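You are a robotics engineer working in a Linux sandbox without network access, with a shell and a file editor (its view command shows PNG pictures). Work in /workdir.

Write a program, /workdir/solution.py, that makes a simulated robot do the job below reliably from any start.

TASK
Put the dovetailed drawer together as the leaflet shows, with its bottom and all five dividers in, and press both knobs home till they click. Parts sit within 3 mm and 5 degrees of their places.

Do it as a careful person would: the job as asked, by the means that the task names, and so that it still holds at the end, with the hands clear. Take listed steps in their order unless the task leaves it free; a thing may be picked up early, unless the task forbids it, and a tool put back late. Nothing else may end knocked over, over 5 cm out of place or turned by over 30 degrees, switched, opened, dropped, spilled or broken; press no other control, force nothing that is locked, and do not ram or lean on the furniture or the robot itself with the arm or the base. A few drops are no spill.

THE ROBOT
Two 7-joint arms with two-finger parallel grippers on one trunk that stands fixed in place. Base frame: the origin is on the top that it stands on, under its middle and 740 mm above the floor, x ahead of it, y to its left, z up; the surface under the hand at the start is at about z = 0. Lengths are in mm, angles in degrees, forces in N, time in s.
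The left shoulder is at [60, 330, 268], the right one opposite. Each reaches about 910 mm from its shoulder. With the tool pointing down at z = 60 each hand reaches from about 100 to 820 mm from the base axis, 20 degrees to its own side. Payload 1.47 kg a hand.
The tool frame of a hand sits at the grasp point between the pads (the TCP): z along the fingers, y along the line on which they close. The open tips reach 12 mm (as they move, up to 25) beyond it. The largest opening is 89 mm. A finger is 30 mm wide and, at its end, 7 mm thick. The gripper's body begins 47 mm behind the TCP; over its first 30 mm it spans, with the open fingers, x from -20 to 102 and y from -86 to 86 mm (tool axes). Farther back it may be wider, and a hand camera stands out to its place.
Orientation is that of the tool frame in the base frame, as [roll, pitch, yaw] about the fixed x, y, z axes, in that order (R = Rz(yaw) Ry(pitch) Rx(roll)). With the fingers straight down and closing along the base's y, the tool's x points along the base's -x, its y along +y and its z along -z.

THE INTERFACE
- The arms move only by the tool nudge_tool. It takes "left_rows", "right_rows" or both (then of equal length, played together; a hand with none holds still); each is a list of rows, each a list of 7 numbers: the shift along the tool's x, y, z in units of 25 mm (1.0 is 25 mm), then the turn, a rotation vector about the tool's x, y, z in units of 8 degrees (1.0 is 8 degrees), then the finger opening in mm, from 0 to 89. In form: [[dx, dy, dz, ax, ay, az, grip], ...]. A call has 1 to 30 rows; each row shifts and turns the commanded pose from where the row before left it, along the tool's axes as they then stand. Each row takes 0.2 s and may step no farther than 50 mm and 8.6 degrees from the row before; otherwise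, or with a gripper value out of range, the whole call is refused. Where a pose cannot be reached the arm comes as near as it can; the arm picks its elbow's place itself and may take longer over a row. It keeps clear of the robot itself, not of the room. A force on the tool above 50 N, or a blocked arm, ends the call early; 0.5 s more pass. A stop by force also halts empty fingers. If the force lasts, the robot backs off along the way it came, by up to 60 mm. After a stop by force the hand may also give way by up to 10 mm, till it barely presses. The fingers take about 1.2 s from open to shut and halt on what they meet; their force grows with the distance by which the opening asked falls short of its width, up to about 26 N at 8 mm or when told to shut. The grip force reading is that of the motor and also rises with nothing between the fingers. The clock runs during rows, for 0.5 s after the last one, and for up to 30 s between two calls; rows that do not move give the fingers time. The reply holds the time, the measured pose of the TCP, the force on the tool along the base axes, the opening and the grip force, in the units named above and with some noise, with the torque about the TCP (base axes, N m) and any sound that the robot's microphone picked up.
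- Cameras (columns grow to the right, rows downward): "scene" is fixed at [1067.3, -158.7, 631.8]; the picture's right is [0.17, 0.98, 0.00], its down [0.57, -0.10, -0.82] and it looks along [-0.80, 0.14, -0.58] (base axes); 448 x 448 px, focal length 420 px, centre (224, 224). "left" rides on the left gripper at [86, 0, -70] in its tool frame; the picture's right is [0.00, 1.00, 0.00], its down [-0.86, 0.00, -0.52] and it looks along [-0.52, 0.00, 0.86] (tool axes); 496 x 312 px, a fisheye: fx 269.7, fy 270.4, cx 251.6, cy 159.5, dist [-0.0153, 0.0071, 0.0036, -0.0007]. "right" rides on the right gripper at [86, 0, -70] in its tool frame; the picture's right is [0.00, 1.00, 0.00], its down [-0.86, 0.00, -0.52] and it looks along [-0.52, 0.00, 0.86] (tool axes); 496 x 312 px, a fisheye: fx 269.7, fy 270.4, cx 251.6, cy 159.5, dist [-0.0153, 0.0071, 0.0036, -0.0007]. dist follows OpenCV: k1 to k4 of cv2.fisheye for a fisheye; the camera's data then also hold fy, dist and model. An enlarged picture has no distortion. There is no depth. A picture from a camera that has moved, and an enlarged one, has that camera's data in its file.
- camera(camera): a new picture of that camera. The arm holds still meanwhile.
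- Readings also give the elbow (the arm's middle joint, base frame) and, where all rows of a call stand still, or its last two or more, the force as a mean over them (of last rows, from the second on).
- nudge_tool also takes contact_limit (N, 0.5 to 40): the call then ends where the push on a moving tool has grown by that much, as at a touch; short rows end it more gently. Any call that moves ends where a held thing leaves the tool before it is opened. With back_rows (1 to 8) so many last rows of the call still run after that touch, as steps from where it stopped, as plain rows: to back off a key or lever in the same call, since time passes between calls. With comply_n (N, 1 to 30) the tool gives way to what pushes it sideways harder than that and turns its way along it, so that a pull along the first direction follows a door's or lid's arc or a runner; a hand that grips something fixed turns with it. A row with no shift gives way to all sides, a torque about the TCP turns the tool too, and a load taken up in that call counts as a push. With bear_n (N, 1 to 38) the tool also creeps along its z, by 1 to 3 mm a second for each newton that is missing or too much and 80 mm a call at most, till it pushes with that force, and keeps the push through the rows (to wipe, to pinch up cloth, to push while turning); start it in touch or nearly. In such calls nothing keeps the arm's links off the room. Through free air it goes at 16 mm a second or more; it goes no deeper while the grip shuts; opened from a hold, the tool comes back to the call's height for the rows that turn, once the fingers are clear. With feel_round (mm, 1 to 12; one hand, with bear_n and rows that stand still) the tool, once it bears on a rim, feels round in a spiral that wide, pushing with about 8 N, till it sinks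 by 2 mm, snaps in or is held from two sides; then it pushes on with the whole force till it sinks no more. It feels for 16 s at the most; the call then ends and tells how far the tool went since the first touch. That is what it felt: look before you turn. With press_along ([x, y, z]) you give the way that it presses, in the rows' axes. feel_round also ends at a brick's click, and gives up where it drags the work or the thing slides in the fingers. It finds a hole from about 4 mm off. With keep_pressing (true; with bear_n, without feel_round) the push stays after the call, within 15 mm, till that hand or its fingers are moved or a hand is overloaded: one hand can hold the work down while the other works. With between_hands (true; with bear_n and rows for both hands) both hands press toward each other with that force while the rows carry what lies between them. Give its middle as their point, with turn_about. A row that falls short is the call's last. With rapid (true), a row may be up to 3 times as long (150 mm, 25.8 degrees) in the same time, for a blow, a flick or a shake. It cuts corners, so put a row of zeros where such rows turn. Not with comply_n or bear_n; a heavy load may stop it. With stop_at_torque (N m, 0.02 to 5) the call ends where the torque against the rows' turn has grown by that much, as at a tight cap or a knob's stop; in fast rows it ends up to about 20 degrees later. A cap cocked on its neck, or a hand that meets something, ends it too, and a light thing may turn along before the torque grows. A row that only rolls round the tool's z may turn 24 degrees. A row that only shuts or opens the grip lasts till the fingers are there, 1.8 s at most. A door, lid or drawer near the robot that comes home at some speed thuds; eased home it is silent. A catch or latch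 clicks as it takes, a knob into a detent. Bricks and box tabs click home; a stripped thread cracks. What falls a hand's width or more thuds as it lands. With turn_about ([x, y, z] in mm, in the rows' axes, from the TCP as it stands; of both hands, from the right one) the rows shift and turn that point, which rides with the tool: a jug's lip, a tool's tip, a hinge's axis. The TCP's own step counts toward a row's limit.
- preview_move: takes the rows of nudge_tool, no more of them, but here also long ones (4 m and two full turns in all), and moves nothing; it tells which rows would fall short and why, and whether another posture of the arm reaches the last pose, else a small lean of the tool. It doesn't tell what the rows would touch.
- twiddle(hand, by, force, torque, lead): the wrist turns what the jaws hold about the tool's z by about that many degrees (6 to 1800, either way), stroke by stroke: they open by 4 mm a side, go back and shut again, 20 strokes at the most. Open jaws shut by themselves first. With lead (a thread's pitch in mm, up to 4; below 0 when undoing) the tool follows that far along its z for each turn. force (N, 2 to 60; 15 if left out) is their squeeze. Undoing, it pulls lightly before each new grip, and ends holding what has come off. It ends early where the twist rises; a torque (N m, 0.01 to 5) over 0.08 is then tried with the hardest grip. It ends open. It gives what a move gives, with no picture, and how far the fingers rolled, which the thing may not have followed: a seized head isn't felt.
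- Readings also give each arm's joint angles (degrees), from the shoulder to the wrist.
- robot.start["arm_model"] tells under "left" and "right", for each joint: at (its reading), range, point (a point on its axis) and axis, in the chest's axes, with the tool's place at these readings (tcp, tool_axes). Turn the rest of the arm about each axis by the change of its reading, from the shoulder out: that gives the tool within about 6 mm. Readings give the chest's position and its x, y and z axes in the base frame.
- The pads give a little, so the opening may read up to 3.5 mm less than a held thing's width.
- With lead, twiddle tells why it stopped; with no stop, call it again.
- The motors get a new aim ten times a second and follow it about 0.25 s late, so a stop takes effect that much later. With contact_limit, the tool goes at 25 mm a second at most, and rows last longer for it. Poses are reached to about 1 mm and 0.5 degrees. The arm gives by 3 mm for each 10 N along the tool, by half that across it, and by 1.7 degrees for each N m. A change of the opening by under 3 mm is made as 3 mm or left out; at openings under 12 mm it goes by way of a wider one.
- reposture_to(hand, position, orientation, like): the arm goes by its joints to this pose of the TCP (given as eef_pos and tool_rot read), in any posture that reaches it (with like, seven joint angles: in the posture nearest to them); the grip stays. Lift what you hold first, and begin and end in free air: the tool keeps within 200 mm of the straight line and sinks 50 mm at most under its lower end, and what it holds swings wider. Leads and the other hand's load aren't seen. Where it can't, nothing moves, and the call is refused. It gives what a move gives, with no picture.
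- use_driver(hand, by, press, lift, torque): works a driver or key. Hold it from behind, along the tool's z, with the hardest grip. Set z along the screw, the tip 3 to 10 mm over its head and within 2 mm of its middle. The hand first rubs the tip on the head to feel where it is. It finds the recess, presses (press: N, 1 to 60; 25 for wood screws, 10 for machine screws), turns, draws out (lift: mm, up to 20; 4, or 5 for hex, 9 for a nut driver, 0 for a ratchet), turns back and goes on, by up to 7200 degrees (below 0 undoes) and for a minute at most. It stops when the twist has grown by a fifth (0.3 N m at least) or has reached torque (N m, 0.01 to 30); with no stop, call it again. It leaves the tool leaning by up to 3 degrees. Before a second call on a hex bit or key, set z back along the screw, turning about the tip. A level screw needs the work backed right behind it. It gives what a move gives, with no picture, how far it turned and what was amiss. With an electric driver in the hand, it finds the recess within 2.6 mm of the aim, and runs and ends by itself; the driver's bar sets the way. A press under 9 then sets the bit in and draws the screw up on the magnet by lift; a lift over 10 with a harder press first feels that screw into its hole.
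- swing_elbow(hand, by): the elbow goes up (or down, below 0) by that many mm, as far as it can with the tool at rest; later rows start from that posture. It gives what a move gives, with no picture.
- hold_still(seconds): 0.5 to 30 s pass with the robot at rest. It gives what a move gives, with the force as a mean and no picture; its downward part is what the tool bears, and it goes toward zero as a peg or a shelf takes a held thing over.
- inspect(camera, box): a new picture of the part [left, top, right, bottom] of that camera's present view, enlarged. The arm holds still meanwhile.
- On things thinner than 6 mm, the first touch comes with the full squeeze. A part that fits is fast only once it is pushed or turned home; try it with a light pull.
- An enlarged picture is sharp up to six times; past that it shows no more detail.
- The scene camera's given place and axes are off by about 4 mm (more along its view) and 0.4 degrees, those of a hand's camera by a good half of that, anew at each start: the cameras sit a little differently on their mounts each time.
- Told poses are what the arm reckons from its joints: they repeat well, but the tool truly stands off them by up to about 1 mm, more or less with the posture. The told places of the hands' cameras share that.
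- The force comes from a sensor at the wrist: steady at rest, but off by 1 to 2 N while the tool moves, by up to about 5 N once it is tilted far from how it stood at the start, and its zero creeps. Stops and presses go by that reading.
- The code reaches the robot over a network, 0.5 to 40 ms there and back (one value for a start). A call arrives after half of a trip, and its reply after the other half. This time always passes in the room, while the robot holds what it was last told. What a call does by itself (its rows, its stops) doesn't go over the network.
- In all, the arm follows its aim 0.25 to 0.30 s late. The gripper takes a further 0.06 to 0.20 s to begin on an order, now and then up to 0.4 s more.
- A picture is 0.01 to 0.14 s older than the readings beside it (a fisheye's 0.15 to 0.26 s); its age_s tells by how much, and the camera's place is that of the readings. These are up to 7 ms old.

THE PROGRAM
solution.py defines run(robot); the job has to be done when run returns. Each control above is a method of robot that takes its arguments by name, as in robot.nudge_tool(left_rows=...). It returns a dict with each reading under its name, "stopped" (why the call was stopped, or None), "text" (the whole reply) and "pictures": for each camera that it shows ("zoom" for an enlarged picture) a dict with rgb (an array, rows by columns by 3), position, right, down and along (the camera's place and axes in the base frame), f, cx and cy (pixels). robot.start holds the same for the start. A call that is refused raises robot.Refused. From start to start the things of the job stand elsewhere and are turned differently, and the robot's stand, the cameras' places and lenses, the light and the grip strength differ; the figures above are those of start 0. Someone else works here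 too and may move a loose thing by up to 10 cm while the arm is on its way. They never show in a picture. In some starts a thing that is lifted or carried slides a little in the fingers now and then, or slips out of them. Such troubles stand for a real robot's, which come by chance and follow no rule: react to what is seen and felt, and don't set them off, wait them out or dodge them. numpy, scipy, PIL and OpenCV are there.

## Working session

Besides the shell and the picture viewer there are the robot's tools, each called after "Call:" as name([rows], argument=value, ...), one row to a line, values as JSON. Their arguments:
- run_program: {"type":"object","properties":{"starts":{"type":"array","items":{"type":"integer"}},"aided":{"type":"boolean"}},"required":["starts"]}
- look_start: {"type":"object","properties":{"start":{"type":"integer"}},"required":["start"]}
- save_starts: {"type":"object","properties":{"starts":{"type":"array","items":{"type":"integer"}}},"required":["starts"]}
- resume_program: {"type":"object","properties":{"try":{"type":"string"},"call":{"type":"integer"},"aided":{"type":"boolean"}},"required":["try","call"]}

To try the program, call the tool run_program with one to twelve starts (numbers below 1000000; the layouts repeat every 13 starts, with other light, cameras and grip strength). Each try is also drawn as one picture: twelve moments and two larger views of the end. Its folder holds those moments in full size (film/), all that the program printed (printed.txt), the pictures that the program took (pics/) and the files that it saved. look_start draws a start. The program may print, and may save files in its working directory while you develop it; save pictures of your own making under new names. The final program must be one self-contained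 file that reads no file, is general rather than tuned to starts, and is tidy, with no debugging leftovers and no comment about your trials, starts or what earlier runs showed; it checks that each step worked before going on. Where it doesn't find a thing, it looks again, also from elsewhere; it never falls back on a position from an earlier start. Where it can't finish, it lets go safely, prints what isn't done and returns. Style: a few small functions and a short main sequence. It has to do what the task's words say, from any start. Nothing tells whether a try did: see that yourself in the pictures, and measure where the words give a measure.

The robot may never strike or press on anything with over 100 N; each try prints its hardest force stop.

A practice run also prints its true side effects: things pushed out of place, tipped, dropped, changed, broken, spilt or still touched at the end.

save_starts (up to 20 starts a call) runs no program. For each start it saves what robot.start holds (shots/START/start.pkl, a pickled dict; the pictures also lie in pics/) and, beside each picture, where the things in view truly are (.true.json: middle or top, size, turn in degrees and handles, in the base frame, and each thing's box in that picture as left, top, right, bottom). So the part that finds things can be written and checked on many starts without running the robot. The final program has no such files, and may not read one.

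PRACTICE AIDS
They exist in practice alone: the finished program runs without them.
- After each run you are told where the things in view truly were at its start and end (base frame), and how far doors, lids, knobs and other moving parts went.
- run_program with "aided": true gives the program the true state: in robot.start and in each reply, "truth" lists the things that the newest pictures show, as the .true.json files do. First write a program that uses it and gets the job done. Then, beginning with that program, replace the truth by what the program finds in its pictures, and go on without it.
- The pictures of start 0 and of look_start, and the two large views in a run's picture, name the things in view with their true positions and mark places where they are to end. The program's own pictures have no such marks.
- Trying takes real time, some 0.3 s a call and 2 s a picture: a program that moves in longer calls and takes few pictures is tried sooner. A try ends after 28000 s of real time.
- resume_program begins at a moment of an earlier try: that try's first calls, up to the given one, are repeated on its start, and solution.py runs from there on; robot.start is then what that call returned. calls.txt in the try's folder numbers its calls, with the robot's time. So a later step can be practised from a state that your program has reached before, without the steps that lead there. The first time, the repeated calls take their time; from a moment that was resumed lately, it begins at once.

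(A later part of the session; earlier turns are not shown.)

```bash
cd /workdir && cat src/e_arm.py src/f_ground.py src/g_cell.py
```

```text
def tip_reach(opening):
    """How far the fingertips reach beyond the TCP."""
    return np.interp(opening, (25, 40, 60, 89), (25, 24.1, 20.8, 12.4))


def hand_shape(opening):
    """Balls (x, y, z, radius) and boxes that cover a hand, in its tool frame."""
    y, tip = opening / 2, tip_reach(opening)
    balls = [(0, 0, -70, 24), (86, 0, -70, 24), (55, 0, -95, 24), (-55, 0, -110, 24)]
    boxes = [((-22, -52, -150), (22, 52, -47))]
    for s in (-1, 1):
        balls += [(x, s * (y + out), tip - z, r) for x in (-10, 0, 10) for out, z, r in ((3.5, 4, 4), (6, 16, 7), (6, 29, 7))]
        balls += [(0, s * (y + 13), tip - 45, 14), (0, s * (y + 26), tip - 70, 18), (0, s * 30, -70, 24), (0, s * 15, -105, 42)]
        boxes += [np.sort([(-17, s * (y - 1.5), tip + 2), (17, s * (y + 10), tip - 42)], 0),
                  np.sort([(-12, s * y, tip - 4), (12, s * (y + 17), -50)], 0)]
    return np.array(balls), np.array(boxes)


def spacing(a, b):
    """All distances between two stacks of point sets."""
    return np.sqrt(abs((a ** 2).sum(2)[:, :, None] - 2 * a @ b.transpose(0, 2, 1) + (b ** 2).sum(2)[:, None]))


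class Arm:
    """One arm with its hand and camera: its readings, its moves and what they would run into."""

    def __init__(self, cell, name):
        start = cell.robot.start
        self.cell, self.name, self.hand = cell, name, Body(name)
        self.held, self.home, self.watching, self.heard, self.refused = None, None, False, "", []
        self.chain = Chain(start["arm_model"][name], np.array(start["chest position"]))
        self.read(start)
        self.aim, self.grip = self.hand.local, min(89, self.opening)
        self.mount = inv(self.hand.local) @ camera_pose(start["pictures"][name])
        self.camera = Body("camera", local=self.mount, parent=self.hand)
        self.camera.table_tones = []
        self.witness = Body("witness", parent=self.camera)  # the camera as it stands for the other arm's reckoning
        _, shoulder, upper, elbow, _, wrist, flange = self.chain.point
        aside, bend = np.array([0, 1.0, 0]), flange - (0, 0, 97)
        tubes = [(0, shoulder * (1, 1, 0.2), shoulder, 62, 4), (1, shoulder + 60 * aside, shoulder + (0, 30, 70), 58, 2),
                 (1, shoulder + (0, 0, 140), upper, 58, 3), (2, upper, elbow, 62, 2), (3, elbow, wrist, 55, 6),
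                 (3, elbow + 75 * aside, elbow + (-50, 50, 70), 52, 2), (4, wrist, wrist + 40 * aside, 48, 2),
                 (5, bend, flange, 50, 3)]
        self.link = np.array([link for link, _, _, _, n in tubes for _ in range(n)])
        self.tubes = np.array([(*p, r) for _, a, b, r, n in tubes for p in np.linspace(a, b, n)])

    def read(self, reply):
        get = lambda key: np.array(reply[f"{self.name}_{key}"])
        self.hand.local = pose(*get("eef_pos"), *get("tool_rot"))
        self.q, self.force, self.opening = get("joint angles"), get("ft_force"), float(get("opening"))
        self.hand.boxes = hand_shape(self.opening)[1]

    @property
    def other(self):
        return next(arm for arm in self.cell.arms if arm is not self)

    def balls(self, q, opening, load=None):
        """Centres and radii of balls that cover the arm in each posture, with the part that it carries."""
        hand = hand_shape(opening)[0]
        if load is not None:
            hand = np.vstack([hand, np.insert(apply(load.local, load.points[::7]), 3, 3, axis=1)])
        balls = np.vstack([self.tubes, hand])
        M = self.chain.links(q)[:, np.r_[self.link, [7] * len(hand)]]
        return np.einsum("nbij,bj->nbi", M[..., :3, :3], balls[:, :3]) + M[..., :3, 3], balls[:, 3]

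    def clash(self, q, opening, load=None, bodies=None, other_q=None, margin=0):
        """How deeply each posture runs into things; 0 where it is clear."""
        centres, radii = self.balls(q, opening, load)
        base, base_radii, centres, radii = centres[:, :6], radii[:6], centres[:, 6:], radii[6:] + margin
        room = np.full(centres.shape[:2], 1e3)
        for body in self.cell.bodies if bodies is None else bodies:
            if body.rides(self.hand) or body is self.other.hand:
                continue
            local = apply(inv(body.world()), centres)
            for low, high in body.boxes:
                out = np.maximum(low - local, local - high)
                room = np.minimum(room, norm(np.maximum(out, 0), axis=2) + np.minimum(out.max(2), 0))
        theirs, sizes = self.other.balls(np.array([self.other.q if other_q is None else other_q]), self.other.opening)
        room = np.minimum(room, (spacing(centres, theirs) - sizes - 10).min(2))
        far = len(self.tubes) - 9
        room[:, far:] = np.minimum(room[:, far:], (spacing(centres[:, far:], base) - base_radii - 20 + margin).min(2))
        return (np.maximum(radii - room, 0) ** 2).sum(1) / 25 + self.cell.ground.risk(centres, radii)

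    def plan(self, poses, opening, **scene):
        """The cost and the postures of the best way to lead the tool through these poses."""
        q, ok = self.chain.solve(poses[0], np.vstack([self.chain.seeds(poses[0]), self.q]))
        if not ok.any():
            return 1e4, None
        q, path, cost = q[ok], [], 0
        steps = [poses[0]] + [T for A, B in zip(poses, poses[1:]) for T in between(A, B, 50, 15)]
        for T in steps:
            q, ok = self.chain.solve(T, q, 6)
            cost = np.maximum(cost, 1e4 * ~ok + self.chain.strain(q) + self.clash(q, opening, **scene))
            path.append(q)
        cost = cost + sum(60 * (abs(q - bad).max(1) < 25) for bad in self.refused)
        best = np.argmin(cost + abs(q - self.q).max(1) / 400)
        return cost[best], np.array(path)[:, best]

    def route(self, goal, attempt):
        """Postures to pass through, straight in the joints, to come to the goal clear of everything."""
        def cost(ways):
            along = np.linspace(0, 1, 12)[:, None]
            q = (ways[:, :-1, None] * (1 - along) + ways[:, 1:, None] * along).reshape(-1, 7)
            clash = self.clash(q, self.opening, self.held, margin=12).reshape(len(ways), -1)
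            excess = np.maximum(clash - np.linspace(clash[:, 0], clash[:, -1], clash.shape[1]).T, 0).max(1)
            strain = self.chain.strain(q).reshape(len(ways), -1).mean(1)
            return excess + strain + norm(np.diff(ways, axis=1), axis=2).sum(1) / 150, excess

        way, rng = np.linspace(self.q, goal, 4), np.random.default_rng(attempt)
        way[1:3] += rng.normal(size=7) * 6 * attempt
        for spread in (15, 30, 20, 50, 10, 30, 10, 20):
            if cost(way[None])[1][0] < 2:
                break
            ways = np.tile(way, (40, 1, 1))
            ways[1:, 1:3] += (rng.normal(size=(39, 1, 7)) + rng.normal(size=(39, 2, 7)) / 2) * spread * rng.random((39, 1, 1))
            ways = np.clip(ways, *self.chain.range.T)
            way = ways[np.argmin(cost(ways)[0])]
        return way[[0, -1]] if np.allclose(way, np.linspace(self.q, goal, 4)) else way

    def swing(self, goal):
        """Go by the joints to a posture; where the robot refuses a leg, try another route in shorter legs."""
        self.watching = False
        for attempt in range(4):
            way, leg = self.route(goal, attempt), 30 if attempt else 70
            if all(self.take_posture(q) for a, b in zip(way, way[1:])
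                   for q in np.linspace(a, b, int(abs(b - a).max() // leg) + 2)[1:]):
                return
        self.refused.append(goal)
        raise Trouble(f"the {self.name} arm is refused its way")

    def take_posture(self, q):
        T = self.chain.links(q[None])[0, 7]
        try:
            reply = self.cell.call("reposture_to", hand=self.name, position=T[:3, 3].tolist(),
                                   orientation=angles_of(T), like=q.tolist())
        except self.cell.robot.Refused:
            return False
        self.aim = self.hand.local if reply["stopped"] else T
        self.check_hold()
        if reply["stopped"]:
            raise Trouble(f"the {self.name} arm was stopped: {reply['stopped']}")
        return True

    def move(self, *poses, step=30, turn=6, grip=None, wait=0, **options):
        """Lead the tool straight through these poses. Returns False if a touch ended the move."""
        self.grip = self.grip if grip is None else grip
        path = [self.aim] + [T for A, B in zip((self.aim, *poses), poses) for T in between(A, B, step, turn)]
        path += path[-1:] * wait
        shifts = [inv(A) @ B for A, B in zip(path, path[1:])]
        rows = [[*(S[:3, 3] / 25).tolist(), *(np.degrees(turn_of(S[:3, :3])) / 8).tolist(), self.grip] for S in shifts]
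        for first in range(0, len(rows), 30):
            reply = self.cell.call("nudge_tool", **{f"{self.name}_rows": rows[first:first + 30]}, **options)
            goal, self.heard = path[min(first + 30, len(rows))], self.heard + str(reply.get("heard", ""))
            stopped = reply["stopped"] or gap(goal, self.hand.local)[0] > 12
            self.aim = self.hand.local if stopped or "bear_n" in options else goal
            self.check_hold()
            if stopped:
                return False
        return True

    def check_hold(self):
        if self.held and self.opening < 1.5:
            part, self.held = self.held, None
            part.attach(None)
            raise Trouble(f"the {part.name} has slipped out of the {self.name} hand")

    def steer(self, T, point=(0, 0, 0), along=(0, 0, 1)):
        """Go to a pose, till a point of the tool is on the line through its place. Returns the offset of the aim."""
        offset = np.zeros(3)
        for _ in range(6):
            self.move(pose(*offset) @ T, step=15, turn=3)
            miss = apply(T, point) - apply(self.hand.local, point)
            if norm(np.cross(miss, along)) < 0.4:
                break
            offset = np.clip(offset + 0.7 * miss, -1.5, 1.5)
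        return self.aim @ inv(T)

    def look(self, *spots, camera=None):
        """Views from the hand's camera: the whole picture, and an enlarged one for each (point, width) in it."""
        def view(picture):
            hands = {self.hand: camera_pose(picture) @ inv(self.mount), self.other.hand: self.other.hand.local}
            return View(picture, camera or self.camera, hands)

        self.cell.call("hold_still", seconds=0.5)
        views = [view(self.cell.robot.camera(camera=self.name)["pictures"][self.name])]
        whole, frame = views[0], np.array(views[0].tones.shape[1::-1])
        for point, width in (spot for spot in spots if whole.inside(whole.project([spot[0]]), -20)[0]):
            half = np.clip(width / 2 * whole.picture["f"] / norm(apply(whole.frame(), point)), 40, frame[1] / 2)
            middle = np.clip(whole.project([point])[0], half, frame - half)
            box = [*(middle - half).tolist(), *(middle + half).tolist()]
            views.append(view(self.cell.robot.inspect(camera=self.name, box=box)["pictures"]["zoom"]))
        return views

    def scan(self):
        """A wide view to search in."""
        balls = [ball for arm in self.cell.arms for ball in zip(arm.balls(arm.q[None], 0)[0][0], arm.tubes[:, 3] - 5)]
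        return self.look()[0].prepare([self.cell.stand, self.hand, self.other.hand], balls)


# ---------------------------------------------------------------- the table and what stands on it

class Ground:
    """How high things may stand over each spot: a place is empty if the table or the floor shows through it."""

    CELL, TALL = 10, 280
    CORNER = np.array([-300, -800, 0])
    SPOTS = np.stack(np.meshgrid(np.arange(-300, 900, 10), np.arange(-800, 800, 10), 0, indexing="ij"), -1)[:, :, 0]

    def __init__(self, room, views=(), known=()):
        self.height = np.full(self.SPOTS.shape[:2], float(self.TALL))
        top, floor = np.zeros((2, *self.height.shape))
        beside = self.under(known, 18)
        for view in views:
            warmth, behind = view.warmth(), view.covered(known, 7)
            clear, known_clear = (ndimage.binary_opening((warmth < 0.11) | mask, iterations=2) for mask in (False, behind))
            for z in (0, 15, 30, 45, 60, 80, 100, 130, 160, 200, 240):
                empty = self.lookup(view, clear + 0.4 * known_clear, z) > np.where(beside, 0.2, 0.7)
                self.height[empty & (self.height > z)] = z
            top += self.lookup(view, (abs(warmth) < 0.15) | behind, 0)
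            floor += self.lookup(view, warmth < -0.28, 0)
        self.table = (top > 0.5) & (floor < 0.5)
        solid = np.arange(0, 420, self.CELL) < self.height[..., None]
        self.field = self.CELL * (ndimage.distance_transform_edt(~solid) - 0.5
                                  - np.minimum(ndimage.distance_transform_edt(solid), 3))
        around = self.SPOTS[ndimage.binary_dilation(ndimage.binary_opening(self.table, iterations=2), iterations=7)]
        outline = cv2.convexHull(((np.vstack([room, around]) - self.CORNER)[:, 1::-1] / self.CELL).astype(np.int32))
        inside = cv2.fillConvexPoly(np.zeros(top.shape, np.uint8), outline, 1) | (floor > 0.5)
        self.walls = self.CELL * (ndimage.distance_transform_edt(inside) - ndimage.distance_transform_edt(1 - inside))

    def under(self, bodies, margin):
        """The spots that lie under these bodies, or no more than the margin beside them."""
        mask = np.zeros(self.height.shape, bool)
        for body in bodies:
            local = apply(inv(body.world()), self.SPOTS + body.world()[:3, 3] * (0, 0, 1))[..., :2]
            for low, high in body.boxes:
                mask |= ((local > low[:2] - margin) & (local < high[:2] + margin)).all(-1)
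        return mask

    def lookup(self, view, image, z):
        pixels = view.project((self.SPOTS + (0, 0, z)).reshape(-1, 3)).reshape(*self.height.shape, 2)
        return sample(image.astype(np.float32), pixels, cv2.BORDER_CONSTANT)

    def at(self, grid, points):
        cells = np.moveaxis((points - self.CORNER) / self.CELL, -1, 0)[:grid.ndim]
        return ndimage.map_coordinates(grid.astype(float, copy=False), cells, order=1, mode="nearest")

    def risk(self, centres, radii):
        """The cost of balls that reach into places not seen to be empty, or to where a wall may be."""
        room = np.minimum(self.at(self.field, centres), self.at(self.walls, centres))
        return (np.maximum(radii - room, 0) ** 2).sum(-1) / 150


HOPELESS = 300


def looking(spot, yaw, dip=90):
    """The pose of an upright camera at the spot that looks along the yaw, so many degrees downward."""
    return pose(*spot, ry=dip - 90, rz=yaw) @ pose(rx=180, rz=-90)


class Cell:
    """The robot and all that it knows of its table."""

    def __init__(self, robot):
        self.robot = robot
        self.arms = [Arm(self, "left"), Arm(self, "right")]
        self.stand = Body("stand", boxes=[((-70, -44, 0), (80, 44, 130)), ((-22, -22, 0), (22, 22, 900))])
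        self.top = Body("table", boxes=[((-2000, -2000, -100), (2000, 2000, -1))])
        self.parts, self.views, self.close_views = [], [], []
        ring = np.array([(np.cos(a), np.sin(a), 0) for a in np.arange(12) * np.pi / 6])
        self.room = np.vstack([centre + radius * ring for arm in self.arms for centre, radius in
                               ((arm.chain.point[0], 200), (arm.aim[:3, 3], 130), (arm.chain.point[0] + (300, 0, 0), 130))])
        self.ground = Ground(self.room)
        for arm in self.arms:
            arm.home = arm.plan([pose(*(arm.chain.point[0] * (1, 1, 0) + (290, 0, 400))) @ DOWN], 89, other_q=np.zeros(7))[1][0]

    @property
    def bodies(self):
        return self.parts + [self.stand, self.top] + [arm.hand for arm in self.arms]

    def call(self, tool, **arguments):
        reply = getattr(self.robot, tool)(**arguments)
        for arm in self.arms:
            arm.read(reply)
        return reply

    def rest(self, arm):
        if abs(arm.q - arm.home).max() > 5:
            arm.swing(arm.home)

    def go(self, arm, poses, opening):
        """Swing an arm to the last of these poses, in a posture from which it can go back through them all."""
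        if not arm.other.held:
            self.rest(arm.other)
        cost, path = arm.plan(poses, opening)
        if cost > HOPELESS:
            raise Trouble(f"the {arm.name} arm finds no clear way")
        arm.swing(path[-1])

    def gaze(self, arms, target, yaws, dips):
        """Bring the camera of one of these arms to look at a point, best along these yaws. Returns that arm, or None."""
        best = 15, None, None
        for off, dip, distance, roll in product((0, 25, -25, 50, -50), dips, (260, 340), (180, 0)):
            loss = abs(off) / 15 + (dip != dips[0]) + (distance - 260) / 60
            for arm, yaw in product(arms, yaws) if loss + 1 < best[0] else ():
                camera = looking(target, yaw + off, dip) @ pose(z=-distance, rz=roll) @ pose(rx=-8)
                cost, path = arm.plan([camera @ inv(arm.mount)], 0, margin=20, other_q=None if arm.other.held else arm.other.home)
                best = min(best, (cost + loss, arm, path), key=lambda entry: entry[0])
        _, arm, path = best
        if arm:
            if not arm.other.held:
                self.rest(arm.other)
            arm.move(grip=0, wait=1)
            arm.swing(path[0])
        return arm

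    def watch(self, arm, target, yaws):
        """Let the other hand's camera look on from the side at a point where this arm is about to work."""
        if self.gaze([arm.other], target, yaws, (30, 45)):
            arm.other.watching, arm.other.witness.local = True, np.eye(4)

    def survey(self):
        """Look down on the table from a net of places, going outward as far as the table is seen to go."""
        spots = [np.array([x, y, 450.0]) for x in (130, 330, 530) for y in range(-600, 700, 200)]
        self.views, near = [], np.indices((15, 15, 1)).reshape(3, -1).T * 10 - (70, 70, 0)
        for arm in sorted(self.arms, key=lambda a: a.aim[2, 3]):
            arm.move(pose(z=max(0, 340 - arm.aim[2, 3])) @ arm.aim, grip=89, wait=1)
            self.views.append(arm.scan())
        self.rest(self.arms[1])
        for arm, side in zip(self.arms, (1, -1)):
            mine = [s for s in spots if s[1] * side >= 0 and norm(s[:2]) > 150]
            while True:
                self.ground = Ground(self.room, self.views, self.parts)
                ready = [s for s in mine if self.ground.at(self.ground.table, s + near).mean() > 0.25]
                if not ready:
                    break
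                spot = min(ready, key=lambda s: norm(s - arm.camera.world()[:3, 3]))
                mine = [s for s in mine if s is not spot]
                facing = np.degrees(np.arctan2(*(spot - arm.chain.point[0])[1::-1]))
                plans = [arm.plan([looking(spot, facing + yaw) @ inv(arm.mount)], 89) for yaw in (0, 60, -60, 180)]
                cost, path = min(plans, key=lambda plan: plan[0])
                if cost < 12:
                    arm.swing(path[0])
                    self.views.append(arm.scan())
            self.rest(arm)
```

```bash
cd /workdir && cat src/h_find.py src/i_job.py
```

```text
# ---------------------------------------------------------------- finding the parts

SURE = 0.5  # the share of its edges that has to be seen of a part
LOST = pose(x=-3000)
PITCH = 3
SPOTS = np.stack(np.meshgrid(np.arange(-150, 800, PITCH), np.arange(-650, 750, PITCH), 0, indexing="ij"), -1)[:, :, 0]


def ends(part, height=1, T=None):
    """Spots for enlarged pictures of the part's ends, at this share of its height."""
    T = part.world() if T is None else T
    if part.name == "knob":
        return [(apply(T, (15, 0, 0)), 60)]
    length, _, top = part.size
    return [(point, 60) for point in apply(T, [(x, 0, top * height) for x in (15 - length / 2, length / 2 - 15)])]


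def wood_at(views, z, known):
    """A map of where wood is at the height z: there it shows in nearly all the views."""
    total, worst, count = np.zeros((3, *SPOTS.shape[:2]), np.float32)
    for view in views:
        wood = np.maximum(np.clip((view.warmth() - 0.12) / 0.3, 0, 1), view.picture["rgb"][..., 0] > 250)
        pixels = view.project((SPOTS + (0, 0, z)).reshape(-1, 3)).reshape(*total.shape, 2)
        value = sample(wood.astype(np.float32), pixels)
        steep = norm(SPOTS - view.picture["position"], axis=2) < 1.6 * view.picture["position"][2]
        seen = view.inside(pixels) & steep & ~np.isnan(value)
        doubt = np.where(seen, (1 - value) ** 2, 0)
        total, worst, count = total + doubt, np.maximum(worst, doubt), count + seen
    wood = np.clip(1 - (total - 0.5 * worst * (count > 4)) / np.sqrt(count + 1) * 2, 0, 1) * np.minimum(count / 2, 1)
    for part in known:
        local = apply(inv(part.world()), SPOTS + (0, 0, z))
        for low, high in part.boxes:
            wood[((local > low - 6) & (local < high + 6)).all(-1)] = 0
    return wood


def bars(wood, length, width, count):
    """Poses of the strips in the map that are most like a lone bar of this size."""
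    reach = int(np.hypot(length, width) / 2 / PITCH) + 10
    cells = np.moveaxis(np.indices((2 * reach + 1, 2 * reach + 1, 1))[..., 0] - reach, 0, -1) * PITCH
    scores, half = [], np.array([length, width]) / 2
    for yaw in range(0, 180, 3):
        x, y = (abs(apply(pose(rz=-yaw), cells)[..., :2]) - half).transpose(2, 0, 1)
        zones = ((x < -4) & (y < -1), 1), ((x < 0) & (abs(y - 12) < 3), -0.7), ((abs(x - 14) < 9) & (y < -1), -0.4)
        scores.append(cv2.filter2D(wood, -1, sum(zone * weight / zone.sum() for zone, weight in zones)))
    best, yaws, found = np.max(scores, 0), np.argmax(scores, 0) * 3, []
    while len(found) < count and best.max() > 0.25:
        peak = np.unravel_index(np.argmax(best), best.shape)
        found.append(pose(*SPOTS[peak], rz=yaws[peak]))
        best[(abs(apply(inv(found[-1]), SPOTS)[..., :2]) < half + (0, 9)).all(-1)] = 0
    return found


def blobs(wood, count):
    """Poses of the patches in the map that are most like a lone thing of a knob's size."""
    score = ndimage.gaussian_filter(wood, 6 / PITCH) - 1.5 * ndimage.gaussian_filter(wood, 20 / PITCH)
    peaks = (score == ndimage.maximum_filter(score, 9)) & (score > 0.08)
    return [pose(*spot) for spot in SPOTS[peaks][np.argsort(-score[peaks])[:count]]]


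def rests(part, fallen):
    """The ways in which the part may rest on the table, as (pose, a height at which it shows as a bar, that bar's width)."""
    _, thickness, height = part.size
    if not fallen:
        return [(np.eye(4), height - 12, 10)]
    lying = [(pose(0, side * height / 2, thickness / 2, rx=side * 90), thickness, height) for side in (1, -1)]
    return lying + [(pose(z=z), z + height - 12, 10) for z in (0, 12)[:1 + (thickness < 6)]]


def guesses(cell, views, part, fallen):
    """Where the part may be by the wood in the views, each as (level place, its pose on that place)."""
    known = [p for p in cell.parts if not p.rides(part)]
    if part.name == "knob":
        return [(T @ pose(rz=yaw), Knob.LYING) for T in blobs(wood_at(views, 12, known), 6) for yaw in range(0, 360, 45)]
    length, ways = (193, [(pose(y=-90), 143, 10)]) if part.name == "rack" else (part.size[0], rests(part, fallen))
    return [(T @ pose(rz=flip), rest) for rest, z, width in ways
            for T in bars(wood_at(views, z, known), length, width, 5) for flip in (0, 180)]


def rank(cell, views, trials, search):
    """Fit each (part, pose, pivot) to the views. Returns them as fitted, with their scores in front, the best first."""
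    results = []
    others = [b for b in cell.bodies if not any(b.rides(trial[0]) for trial in trials)]
    for part, T, pivot in trials:
        saved, part.local, part.pivot = (part.local, part.pivot), T, pivot
        near = sorted(views, key=lambda view: norm(view.picture["position"] - T[:3, 3]))[:8]
        unsure = (4, 4, 0, 0, 0, 15) if part.name == "knob" else (6, 4, 0, 0, 0, 2)
        found = fit(near, others + [b for b in cell.bodies if b.rides(part)], {part: unsure}, search)
        results.append((np.mean(list(found.values())), part, part.local, pivot))
        part.local, part.pivot = saved
    return sorted(results, key=lambda result: -result[0])


def locate(cell, views, parts, fallen=False):
    """Find one of these like parts in the wide views, and make sure of it from close by. Returns it, or None."""
    for part in parts:
        part.parent, part.local = None, LOST
    places = guesses(cell, views, parts[0], fallen)
    ranked = rank(cell, views, [(part, T @ rest, rest) for part in parts for T, rest in places], 10)
    for _ in range(4):
        if not ranked or ranked[0][0] < 0.25:
            break
        _, part, T, _ = ranked[0]
        here = [r for r in ranked if norm(apply(r[2], part.middle) - apply(T, part.middle)) < 30]
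        ranked = [r for r in ranked if not any(r is h for h in here)]
        arm = cell.gaze(cell.arms, apply(T, part.middle), (yaw_of(T) + 90, yaw_of(T) - 90), (75, 55))
        close = arm.look(*ends(part, T=T)) if arm else views
        score, part, local, pivot = rank(cell, close, [r[1:] for r in here], 5)[0]
        print("LOCATE", part.name, T[:2, 3], np.array([r[0] * 100 for r in here[:4]]), np.array([r[0] * 100 for r in rank(cell, close, [r[1:] for r in here], 5)[:4]]), np.array([r[0] * 100 for r in ranked[:1]]))
        if score > SURE:
            part.local, part.pivot = local, pivot
            cell.close_views += close if arm else []
            return part
    return None


def calibrate(cell, boards):
    """Find how the cameras truly sit on the hands, from the same boards seen from many places."""
    free = {board: (2, 2, 0, 0, 0, 1) for board in boards}
    free.update({arm.camera: (2, 2, 2, 0.3, 0.3, 0.3) for arm in cell.arms})
    fit(cell.views + cell.close_views, cell.bodies, free, 4)
# ---------------------------------------------------------------- the drawer and where to build it

TILT = 40


class Kit:
    """The parts of the drawer, each with its seat in the drawer."""

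    def __init__(self):
        self.drawer = Body("drawer")
        self.front, self.back = make_front(), make_back()
        self.sides = [make_side("left side", -1), make_side("right side", 1)]
        self.rack, (self.bottom, *self.dividers) = make_rack()
        self.knobs = [Knob(), Knob()]
        self.boards = [self.front, *self.sides, self.back]
        self.parts = self.boards + [self.rack, self.bottom] + self.dividers + self.knobs
        seats = [pose(y=-9)] + [pose(x, SIDE_Y, rz=90) for x in (-SIDE_X, SIDE_X)] + [pose(0, BACK_Y, 12), None]
        seats += [pose(0, 0, 10, rx=-90)] + [pose(0, y, 12) for y in LONG_Y]
        seats += [pose(SHORT_X[k], np.mean(LONG_Y), 12, rz=90) for k in (1, 0, 2)]
        seats += [pose(x, -35.5, HOLE_Z, rz=90) for x in (-HOLE_X, HOLE_X)]
        for part, seat in zip(self.parts, seats):
            part.seat = seat
            part.local = LOST if part.parent is None else part.local


def grasps(part):
    """Tool poses on the part with which it can be set in; the end of a board that lies under the camera stays in view."""
    if part.name == "knob":
        return holds(part)[:1]
    length, _, height = part.size
    shift = 0 if part.name == "front" else max(0, length / 2 - 76)
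    depth = {"front": 31, "long divider": 18, "short divider": 18}.get(part.name, 22)
    flips = (0,) if "side" in part.name else (0, 180)
    return [pose(rz=flip) @ pose(-shift, 0, height + 25 - depth) @ DOWN for flip in flips]


def holds(part):
    """Tool poses on the part with which it can be taken from above, as it now stands or lies."""
    if part.name == "knob":
        return [inv(Knob.LYING) @ pose(z=12.9, ry=lean, rz=flip) @ pose(shift, 0, height) @ DOWN for flip in (0, 180)
                for lean, shift, height in ((0, -3, 14.6), (25, -8, 16), (-25, 8, 16), (45, -8, 16), (-45, 8, 16))]
    length, thickness, height = part.size
    found = grasps(part) + [pose(z=height, rx=180) @ grasp for grasp in grasps(part)]
    for end, face, flip in product((-1, 1), (90, -90), (0, 180)) if height < 80 else ():
        over = max(tip_reach(height) + 0.7 - thickness / 2, 18)
        found.append(pose(end * (length / 2 - 18), 0, height / 2, rx=face) @ pose(z=over, rz=flip) @ DOWN)
    return [hold for hold in found if (part.world() @ hold)[2, 2] < -0.68]


def span(part, hold):
    """The part's width between the fingers."""
    return part.size[1 if abs(hold[1, 1]) > 0.7 else 2]


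def seats(part):
    """The poses in the drawer that are equally right for the part."""
    alike = part.name not in ("front", "left side", "right side", "knob")
    return [part.seat, part.seat @ pose(rz=180)] if alike else [part.seat]


def tilted(site, angle):
    """The drawer's pose when it is tipped over the outer lower edge of its front."""
    return site @ pose(y=-18) @ pose(rx=angle) @ pose(y=18)


def backing(x):
    """The pose of the shut fingers that stand behind the back."""
    return pose(x, BACK_Y + 22, 43, rz=-90) @ DOWN


def way_in(site, part, seat, grasp):
    """The tool's poses from the part's seat outward."""
    if part.name == "bottom":
        return [tilted(site, TILT) @ pose(y=y) @ seat @ grasp for y in (0, 160)] + [
            tilted(site, TILT) @ pose(0, 175, 50) @ seat @ grasp]
    T = site @ seat @ grasp
    if part.name == "knob":
        out = site @ pose(y=-25) @ seat @ grasp
        return [T, out, raised(out, 110)]
    return [T, raised(T, 130)]


def way_up(part, hold):
    """The tool's poses from a hold to where it is free of the part, and the opening for that way."""
    T = part.world() @ hold
    return [T, T @ pose(z=-40 if part.name == "bottom" else -130)], span(part, hold) + (12 if part.name == "knob" else 18)


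def helping(site, part, kit):
    """The ways in which the other hand can hold the drawer meanwhile, each as (poses, opening)."""
    if part.name == "bottom":
        holds = [kit.front.seat @ grasp for grasp in grasps(kit.front)]
        return [([tilted(site, TILT) @ T, site @ T, raised(site @ T, 130)], 36) for T in holds]
    if part.name == "knob":
        T = site @ backing(part.seat[0, 3])
        return [([T, raised(T, 130)], 0)]
    return []


def ways_to_pick(cell, part, bodies):
    """The usable holds of the part where it is, as (cost, arm, hold)."""
    others = [b for b in bodies if b is not part]
    picks = [(arm.plan(*way_up(part, hold), bodies=others, other_q=arm.other.home)[0], arm, hold)
             for arm in cell.arms for hold in holds(part)]
    return sorted((pick for pick in picks if pick[0] < HOPELESS), key=lambda pick: pick[0])


Way = namedtuple("Way", "cost picker hold arm grasp seat aid", defaults=[None] * 6)


def best_way(cell, kit, site, part, bodies, picks):
    """The cheapest way to bring the part to its seat; where the picker's hold won't do, the other hand takes over."""
    best = Way(HOPELESS)
    for (pick_cost, picker, hold), grasp in product(picks, grasps(part)):
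        direct = np.allclose(hold, grasp)
        if pick_cost + 2 > best.cost or not direct and (part.name == "knob" or hold[:3, 2] @ grasp[:3, 2] > 0.5):
            continue
        arm = picker if direct else picker.other
        aids = [(*arm.other.plan(poses, opening, bodies=bodies, other_q=arm.home), poses)
                for poses, opening in helping(site, part, kit)] or [(0, [arm.other.home], None)]
        aid_cost, aid_path, aid = min(aids, key=lambda a: a[0])
        for seat in seats(part) if pick_cost + aid_cost < best.cost else ():
            cost, _ = arm.plan(way_in(site, part, seat, grasp), part.size[1] + 6, bodies=bodies, other_q=aid_path[0])
            best = min(best, Way(pick_cost + aid_cost + cost, picker, hold, arm, grasp, seat, aid), key=lambda w: w.cost)
    return best


def free_room(cell, bodies):
    """A map of the distance to the table's edge, or to the nearest thing on it."""
    ground = cell.ground
    free = ground.table & (ground.height < 20) & ~ground.under(bodies, 5)
    return ground.CELL * (ndimage.distance_transform_edt(free) - ndimage.distance_transform_edt(~free))


def choose_site(cell, kit):
    """A free place for the drawer at which the arms can do every step."""
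    fixed = [cell.stand, cell.top, kit.rack]
    standing = [p for p in kit.parts if p is not kit.front and p not in kit.knobs]
    patch = lambda xs, ys: np.array([(x, y, 0) for x in xs for y in ys], float)
    foot, ahead = patch(np.linspace(-112, 112, 9), np.linspace(-18, 146, 7)), patch((-70, -35, 0, 35, 70), (-70, -45, 165))
    now, later = free_room(cell, standing), free_room(cell, [kit.rack])
    middles, ranked = patch(range(100, 600, 20), range(-400, 420, 20)), []
    for yaw in range(0, 360, 15):
        turn = pose(rz=yaw) @ pose(y=-64)
        room = cell.ground.at(now, middles[:, None] + apply(turn, foot)).min(1)
        spare = cell.ground.at(later, middles[:, None] + apply(turn, ahead)).min(1)
        knobs = sum((abs(apply(inv(turn), k.world()[:3, 3] - middles)[:, :2] - (0, 45)) < (145, 135)).all(1) for k in kit.knobs)
        wrists = [middles[:, None] + apply(turn, [(0, -s * 250 + 100, 0)]) for s in (1, -1)]
        reach = [[abs(norm(w[:, 0, :2] - arm.chain.point[0, :2], axis=1) - 330) for arm in cell.arms] for w in wrists]
        strain = np.minimum(reach[0][0] + reach[1][1], reach[0][1] + reach[1][0])
        cost = np.maximum(35 - room, 0) / 4 + np.maximum(15 - spare, 0) / 5 + 2 * knobs + strain / 80
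        ranked += [(c, pose(*m) @ turn) for c, m in zip(cost[room > 10], middles[room > 10])]
    checks = [kit.bottom, kit.knobs[0], kit.knobs[1], *kit.sides, kit.back, kit.dividers[0], kit.dividers[-1], kit.front]
    scene = {p: fixed + (standing if p in kit.boards[:3] else kit.dividers if p is kit.bottom else []) for p in checks}
    picks = {p: ways_to_pick(cell, p, fixed) for p in checks if p not in kit.knobs}
    picks.update({k: [(0, arm, grasps(k)[0]) for arm in cell.arms] for k in kit.knobs})
    best, tried = (np.inf, None), []
    for cost, site in sorted(ranked, key=lambda entry: entry[0]):
        if len(tried) == 14 or cost + 8 > best[0]:
            break
        if all(gap(site, T)[0] > 50 or gap(site, T)[1] > 25 for T in tried):
            tried.append(site)
            for part in checks:
                if cost < best[0] and picks[part]:
                    others = [b for b in scene[part] if b is not part]
                    cost += best_way(cell, kit, site, part, others, picks[part]).cost - picks[part][0][0]
            best = min(best, (cost, site), key=lambda entry: entry[0])
    if best[1] is None:
        raise Trouble("there is no room to build the drawer")
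    return best[1]


def take_stock(cell, kit):
    """Survey the table and find every part."""
    cell.survey()
    cell.parts = kit.parts
    for group in ([kit.rack], [kit.front], [kit.back], kit.sides, kit.sides, kit.knobs[:1], kit.knobs[1:]):
        locate(cell, cell.views, [part for part in group if part.local is LOST])
    calibrate(cell, kit.boards + [kit.rack])
    cell.ground = Ground(cell.room, cell.views, kit.parts)
```

```bash
cd /workdir && cat src/j_hands.py src/k_fit.py src/l_steps.py
```

```text
# ---------------------------------------------------------------- handling

IN_HAND = 2, 1, 2, 0.3, 1, 0.3


def spot(arm, part, search):
    """Measure where a loose part stands."""
    unsure = {"knob": (3, 3, 0.7, 0, 0, 10), "bottom": (3, 1.5, 0.7, 3, 0, 1)}.get(part.name, (3, 3, 0.7, 0.3, 0, 1.5))
    before, upright = part.local, part.world()[2, 2]
    if fit(arm.look(*ends(part, (1 + upright) / 2)), arm.cell.bodies, {part: unsure}, search)[part] < SURE:
        part.local = before
        raise Trouble(f"the {part.name} is not where it was")


def close_on(arm, part, hold):
    """Go the last way in to a hold, and shut the fingers on the part."""
    T = part.world() @ hold
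    arm.move(T @ pose(z=-30))
    if not arm.move(T, step=3, contact_limit=5) and gap(T, arm.hand.local)[0] > 3:
        raise Trouble(f"the fingers meet something on their way to the {part.name}")
    offset = arm.steer(T, along=T[:3, 2])
    arm.move(grip=0, wait=1)
    if abs(arm.opening - span(part, hold)) > 3.5:
        raise Trouble(f"the fingers have missed the {part.name}")
    return offset


def take(arm, part):
    """Note that the part is now between the fingers, which have centred it."""
    part.attach(arm.hand)
    across = part.local[:3, 1 + np.argmax(abs(part.local[1, 1:3]))]
    square = np.eye(4)
    square[:3, :3] = Rotation.align_vectors([(0, np.sign(across[1]), 0)], [across])[0].as_matrix()
    part.local = pose(y=-apply(square @ part.local, part.middle)[1]) @ square @ part.local
    part.pivot, arm.held = pose(z=-14) @ part.local, part


def let_go(arm, parent=None):
    part, arm.held = arm.held, None
    part.attach(parent)
    part.pivot = Knob.LYING if part.name == "knob" else pose(72, 0, -10) if "side" in part.name and parent else np.eye(4)
    arm.move(grip=arm.opening + 12, wait=1)


def pick(arm, part, hold):
    """Take the part and lift it."""
    way, opening = way_up(part, hold)
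    arm.move(grip=opening, wait=1)
    arm.cell.go(arm, way, opening)
    spot(arm, part, 8)
    arm.move(part.world() @ hold @ pose(z=-36))
    spot(arm, part, 4)
    close_on(arm, part, hold)
    take(arm, part)
    clear = arm.aim @ inv(way[0]) @ way[1]
    if not (arm.move(arm.aim @ pose(z=-25), step=6) and arm.move(clear)):
        raise Trouble(f"the {part.name} does not come up")


def put_down(arm, goal):
    """Stand the held part on the table."""
    part = arm.held
    grasp = inv(part.local)
    arm.cell.go(arm, [goal @ grasp, raised(goal @ grasp, 130)], part.size[1] + 12)
    fit(arm.look(*ends(part)), arm.cell.bodies, {part: IN_HAND}, 6)
    T = goal @ inv(part.local)
    arm.move(raised(T, 130), raised(T, 12))
    if arm.move(raised(T, -10), step=1.2, contact_limit=3):
        raise Trouble(f"the {part.name} did not meet the table")
    let_go(arm)
    part.local = goal @ pose(*(inv(goal) @ part.local)[:2, 3])
    arm.move(raised(arm.aim, 130))
    spot(arm, part, 6)


def meeting(giver, grasp):
    """The posture in which the giver best offers its part for this grasp of the other hand."""
    part, taker, best = giver.held, giver.other, (HOPELESS, None)
    inward = -90 * np.sign(giver.chain.point[0, 1])
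    for place, turn, dip, roll in product(((400, 0, 300), (330, 0, 400), (470, 0, 380)), (0, 35, -35), (0, 45), range(0, 360, 90)):
        T = pose(*place, rz=inward + turn) @ pose(ry=90 + dip) @ pose(rz=roll) @ pose(*-(part.local @ grasp)[:3, 3] / 2)
        U = T @ part.local @ grasp
        if best[0] > 3 and U[1, 2] * inward < 0 and U[2, 2] < 0.1:
            cost, path = giver.plan([T, T @ pose(z=-70)], giver.opening + 12, other_q=taker.home)
            if cost < best[0]:
                cost += taker.plan([U, U @ pose(z=-70)], part.size[1] + 18, other_q=path[0])[0]
                best = min(best, (cost, path[0]), key=lambda entry: entry[0])
    if best[1] is None:
        raise Trouble(f"the hands cannot meet with the {part.name}")
    return best[1]


def hand_over(giver, grasp):
    """Pass the held part to the other hand."""
    part, taker, cell = giver.held, giver.other, giver.cell
    giver.swing(meeting(giver, grasp))
    opening = part.size[1] + 18
    taker.move(grip=opening, wait=1)
    cell.go(taker, [part.world() @ grasp @ pose(z=z) for z in (0, -70)], opening)
    for back, search in ((70, 8), (36, 4)):
        taker.move(part.world() @ grasp @ pose(z=-back))
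        fit(taker.look(*ends(part)), cell.bodies, {part: (2, 2, 2, 0.5, 1, 0.5)}, search)
    close_on(taker, part, grasp)
    let_go(giver)
    take(taker, part)
    giver.move(giver.aim @ pose(z=-70))


# ---------------------------------------------------------------- fitting a part into the drawer

def entry(part):
    """The shift from its seat at which the part is just clear of the drawer."""
    return np.array({"bottom": (0, 147, 0), "knob": (0, -15, 0)}.get(part.name, (0, 0, 66 - part.seat[2, 3])))


def guide(kit, part, y):
    """The drawer's pose as it counts for the part at this distance from the front: the sides may splay or sag."""
    if part in kit.sides + kit.knobs:
        return kit.drawer.world()
    frames, y = [side.world() @ inv(side.seat) for side in kit.sides], np.clip(y, 0, 144)
    a, b = (apply(T, (x, y, 10)) for T, x in zip(frames, (-SIDE_X, SIDE_X)))
    weights = (1, np.inf) if part.name in ("bottom", "short divider") else (np.inf, 1)
    T = pose(*(a + b) / 2)
    T[:3, :3] = Rotation.align_vectors([b - a, frames[0][:3, 1] + frames[1][:3, 1]], np.eye(3)[:2], weights)[0].as_matrix()
    return T @ pose(0, -y, -10)


def sight(arm, kit, search, spots=(), loose=()):
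    """Measure the held part and the drawer in the same pictures, with the other hand's too if it looks on."""
    tipped, views = kit.drawer.parent is not None, arm.look(*spots)
    free = {kit.drawer: (1.5, 1.5, 1.5, 0.7, 0.4, 0.5) if tipped else (1.5, 1.5, 0.7, 0, 0, 0.5)}
    if arm.other.watching:
        free[arm.other.witness] = 1.5, 1.5, 1.5, 0.3, 0.3, 0.3
        views += arm.other.look(*spots, camera=arm.other.witness)
    for side in kit.sides:
        if side.parent is kit.drawer:
            free[side] = (0, 0, 0.7, 0.3, 1, 0.7) if tipped else (0, 0, 0, 0, 0, 0.2 if kit.back.parent is kit.drawer else 0.7)
    free.update({part: (0.5, 0.5, 2, 0, 1, 0.3) for part in loose})
    if arm.held:
        free[arm.held] = IN_HAND
    return fit(views, arm.cell.bodies, free, search)


class Insertion:
    """The line along which the held part goes into its seat; places on it count in mm before the seat."""

    def __init__(self, arm, kit, seat):
        self.arm, self.kit, self.seat, self.part = arm, kit, seat, arm.held
        self.start = norm(entry(self.part))
        self.out, self.offset = entry(self.part) / self.start, np.eye(4)

    def tool(self, before):
        T = pose(*self.out * before) @ self.seat
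        return guide(self.kit, self.part, T[1, 3]) @ T @ inv(self.part.local)

    def left(self):
        return (inv(guide(self.kit, self.part, self.seat[1, 3])) @ self.part.world() - self.seat)[:3, 3] @ self.out

    def line_up(self):
        """Stand the part just before the entry, by what the cameras see of both."""
        lead = apply(self.part.local, (29, 0, 0) if self.part.name == "knob" else (0, 0, 0))
        for search in (4, 0, 0):
            sight(self.arm, self.kit, search, ends(self.part, 0))
            T = self.tool(self.start)
            change = norm(apply(T, lead) - apply(self.arm.hand.local, lead))
            self.offset = self.arm.steer(T, lead, self.kit.drawer.world()[:3, :3] @ self.out)
            if change < 1.5 and not search:
                break

    def go(self, before, step, limit=None):
        options = {"contact_limit": limit} if limit else {}
        return self.arm.move(self.offset @ self.tool(before), step=step, **options)

    def feel(self):
        """Bear lightly where the part has caught, and go from side to side. Returns whether it has sunk."""
        caught = self.left()
        for width in (0.8, 1.5, 2.2):
            T = self.arm.aim
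            self.arm.move(*[T @ pose(y=y) for y in (width, -width, 0)], step=0.3, bear_n=3)
            print("FEEL", round(caught, 1), round(self.left(), 1), self.arm.force)
            if self.left() < caught - 2:
                return True
        return False

    def push(self):
        """Go on to the seat. Returns whether the part got there."""
        for _ in range(4):
            self.go(-8, 1.2, 5)
            print("LEFT", self.part.name, round(self.left(), 1), self.arm.force)
            if self.left() < 2 or not self.feel():
                break
        return self.left() < 2

    def slide_home(self):
        self.go(self.start + 12, 30)
        for _ in range(4):
            self.line_up()
            if self.push():
                return self.release()
            self.go(self.start, 4)
        raise Trouble(f"the {self.part.name} does not go in")

    def release(self):
        let_go(self.arm, self.kit.drawer)
        self.part.local = inv(self.kit.drawer.world()) @ guide(self.kit, self.part, self.seat[1, 3]) @ self.seat


# ---------------------------------------------------------------- the steps of the leaflet

def fetch(cell, kit, part):
    """Get the part into a hand that can bring it to its seat."""
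    def plan():
        bodies = [b for b in cell.bodies if b is not part]
        return best_way(cell, kit, kit.drawer.world(), part, bodies, ways_to_pick(cell, part, bodies))

    way = plan()
    if way.cost > 30 and part.name == "knob":
        relay(cell, kit, part)
        way = plan()
    if way.arm is None:
        raise Trouble(f"no arm can bring the {part.name} to its place")
    pick(way.picker, part, way.hold)
    if way.picker is not way.arm:
        hand_over(way.picker, way.grasp)
    return way


def relay(cell, kit, knob):
    """Lay a knob at a free spot from which it can be taken to its hole."""
    site = kit.drawer.world()
    ghost = Body("site", boxes=[((-116, -75, 0), (116, 150, 62))], local=site)
    bodies, upright = [b for b in cell.bodies if b is not knob], grasps(knob)[0]
    user = best_way(cell, kit, site, knob, [cell.stand, cell.top], [(0, arm, upright) for arm in cell.arms]).arm
    spots = cell.ground.SPOTS[::4, ::4].reshape(-1, 3)
    room = cell.ground.at(free_room(cell, [p for p in cell.parts if p is not knob] + [ghost]), spots)
    order = np.argsort(np.maximum(60 - room, 0) * 10 + norm(spots - (380, 0.4 * user.chain.point[0, 1], 0), axis=1))
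    picks, best = ways_to_pick(cell, knob, bodies)[:3], (HOPELESS, None, None, None)
    for goal in (pose(*s, rz=yaw_of(site) + 90 + yaw) @ Knob.LYING for s in spots[order[:8]] for yaw in (0, 60, -60)):
        cost = lambda arm, hold: arm.plan([goal @ hold, raised(goal @ hold, 130)], 37, bodies=bodies + [ghost], other_q=arm.other.home)[0]
        if picks and best[0] > 5 + picks[0][0] and (later := cost(user, upright)) < 10:
            best = min([best] + [(later + now + cost(arm, hold), arm, hold, goal) for now, arm, hold in picks], key=lambda b: b[0])
    _, arm, hold, goal = best
    if arm is None:
        raise Trouble("a knob lies where no arm can take it")
    pick(arm, knob, hold)
    put_down(arm, goal)


def stand_front(cell, kit, front):
    site = kit.drawer.world()
    for knob in kit.knobs:
        if (abs(apply(inv(site), knob.world()[:3, 3])[:2] - (0, 45)) < (145, 135)).all():
            relay(cell, kit, knob)
    put_down(fetch(cell, kit, front).arm, site @ front.seat)
    kit.drawer.local = front.world() @ inv(front.seat)
    front.attach(kit.drawer)


def drop_in(cell, kit, part):
    way, site = fetch(cell, kit, part), kit.drawer.world()
    arm, T = way.arm, site @ way.seat
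    cell.go(arm, way_in(site, part, way.seat, inv(part.local)), part.size[1] + 6)
    sight(arm, kit, 6)
    line = Insertion(arm, kit, way.seat)
    line.go(line.start + 12, 30)
    cell.watch(arm, T[:3, 3] * (1, 1, 0) + (0, 0, 65), (yaw_of(T) + 90, yaw_of(T) - 90))
    line.slide_home()
    arm.move(raised(arm.aim, 70))
    sight(arm, kit, 4, ends(part), [part])
    arm.move(raised(arm.aim, 60))


def slide_in_bottom(cell, kit, part):
    way, site = fetch(cell, kit, part), kit.drawer.world()
    arm, holder = way.arm, way.arm.other
    grasp, path = inv(site @ kit.front.seat) @ way.aid[1], way_in(site, part, way.seat, inv(part.local))
    cell.go(arm, path, 12)
    holder.move(grip=36, wait=1)
    cell.go(holder, way.aid, 36)
    sight(holder, kit, 5)
    site = kit.drawer.world()
    offset = close_on(holder, kit.front, grasp)
    kit.drawer.attach(holder.hand)
    holder.watching, holder.held, holder.witness.local = True, kit.drawer, np.eye(4)
    arc = [offset @ tilted(site, angle) @ kit.front.seat @ grasp for angle in range(0, TILT + 1, 2)]
    holder.move(*arc)
    for side in kit.sides:
        side.local = side.local @ inv(side.pivot) @ pose(ry=2) @ side.pivot
    for search in (6, 3):
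        sight(arm, kit, search, [(apply(side.world(), (76, 0, 25)), 80) for side in kit.sides])
    line = Insertion(arm, kit, way.seat)
    line.slide_home()
    line.go(50, 10)
    sight(arm, kit, 4, ends(part), [part])
    arm.move(*path[1:])
    holder.move(*arc[::-1])
    let_go(holder)
    kit.drawer.local, part.local = pose(*kit.drawer.local[:2, 3], rz=yaw_of(kit.drawer.local)), way.seat
    for side in kit.sides:
        side.local = side.seat
    holder.move(raised(holder.aim, 130))
    sight(holder, kit, 5)
    holder.watching = False


def press_knob(cell, kit, knob):
    way, site = fetch(cell, kit, knob), kit.drawer.world()
    arm, backer, path = way.arm, way.arm.other, way_in(site, knob, way.seat, inv(knob.local))
    cell.go(arm, path, 25)
    sight(arm, kit, 6)
    line = Insertion(arm, kit, way.seat)
    line.go(25, 20)
    cell.watch(arm, apply(site @ way.seat, (10, 0, 0)), (yaw_of(site) + 15, yaw_of(site) + 165))
    line.line_up()
    line.go(0, 0.7, 2.5)
    print("LEFT", round(line.left(), 1), arm.force)
    sight(arm, kit, 3, ends(knob))
    backer.move(grip=0, wait=1)
    cell.go(backer, way.aid, 0)
    sight(backer, kit, 4)
    T = kit.drawer.world() @ backing(way.seat[0, 3])
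    backer.move(raised(T, 60) @ pose(x=4))
    backer.move(T @ pose(x=4), step=4, contact_limit=5)
    backer.steer(T)
    sight(arm, kit, 4, ends(knob))
    for before in np.arange(int(line.left()), -14, -1.0):
        line.go(before, 1)
        print("KNOB", before, round(line.left(), 1), site[:3, :3].T @ arm.force, site[:3, :3].T @ backer.force)
        if norm(arm.force) > 36:
            break
    line.go(0, 3)
    sight(arm, kit, 4, ends(knob))
    line.release()
    arm.move(*path[1:])
    backer.move(T @ pose(x=4), raised(T, 130))
    sight(arm, kit, 4, ends(knob))


def leaflet(kit):
    """The steps in their order, each with its part."""
    return ([(stand_front, kit.front)] + [(drop_in, side) for side in kit.sides] + [(slide_in_bottom, kit.bottom)]
            + [(drop_in, part) for part in [kit.back] + kit.dividers] + [(press_knob, knob) for knob in kit.knobs])


def assemble(cell, kit):
    for step, part in leaflet(kit):
        if part.parent is not kit.drawer:
            step(cell, kit, part)


def run(robot):
    cell, kit = Cell(robot), Kit()
    take_stock(cell, kit)
    kit.drawer.local = choose_site(cell, kit)
    assemble(cell, kit)
```

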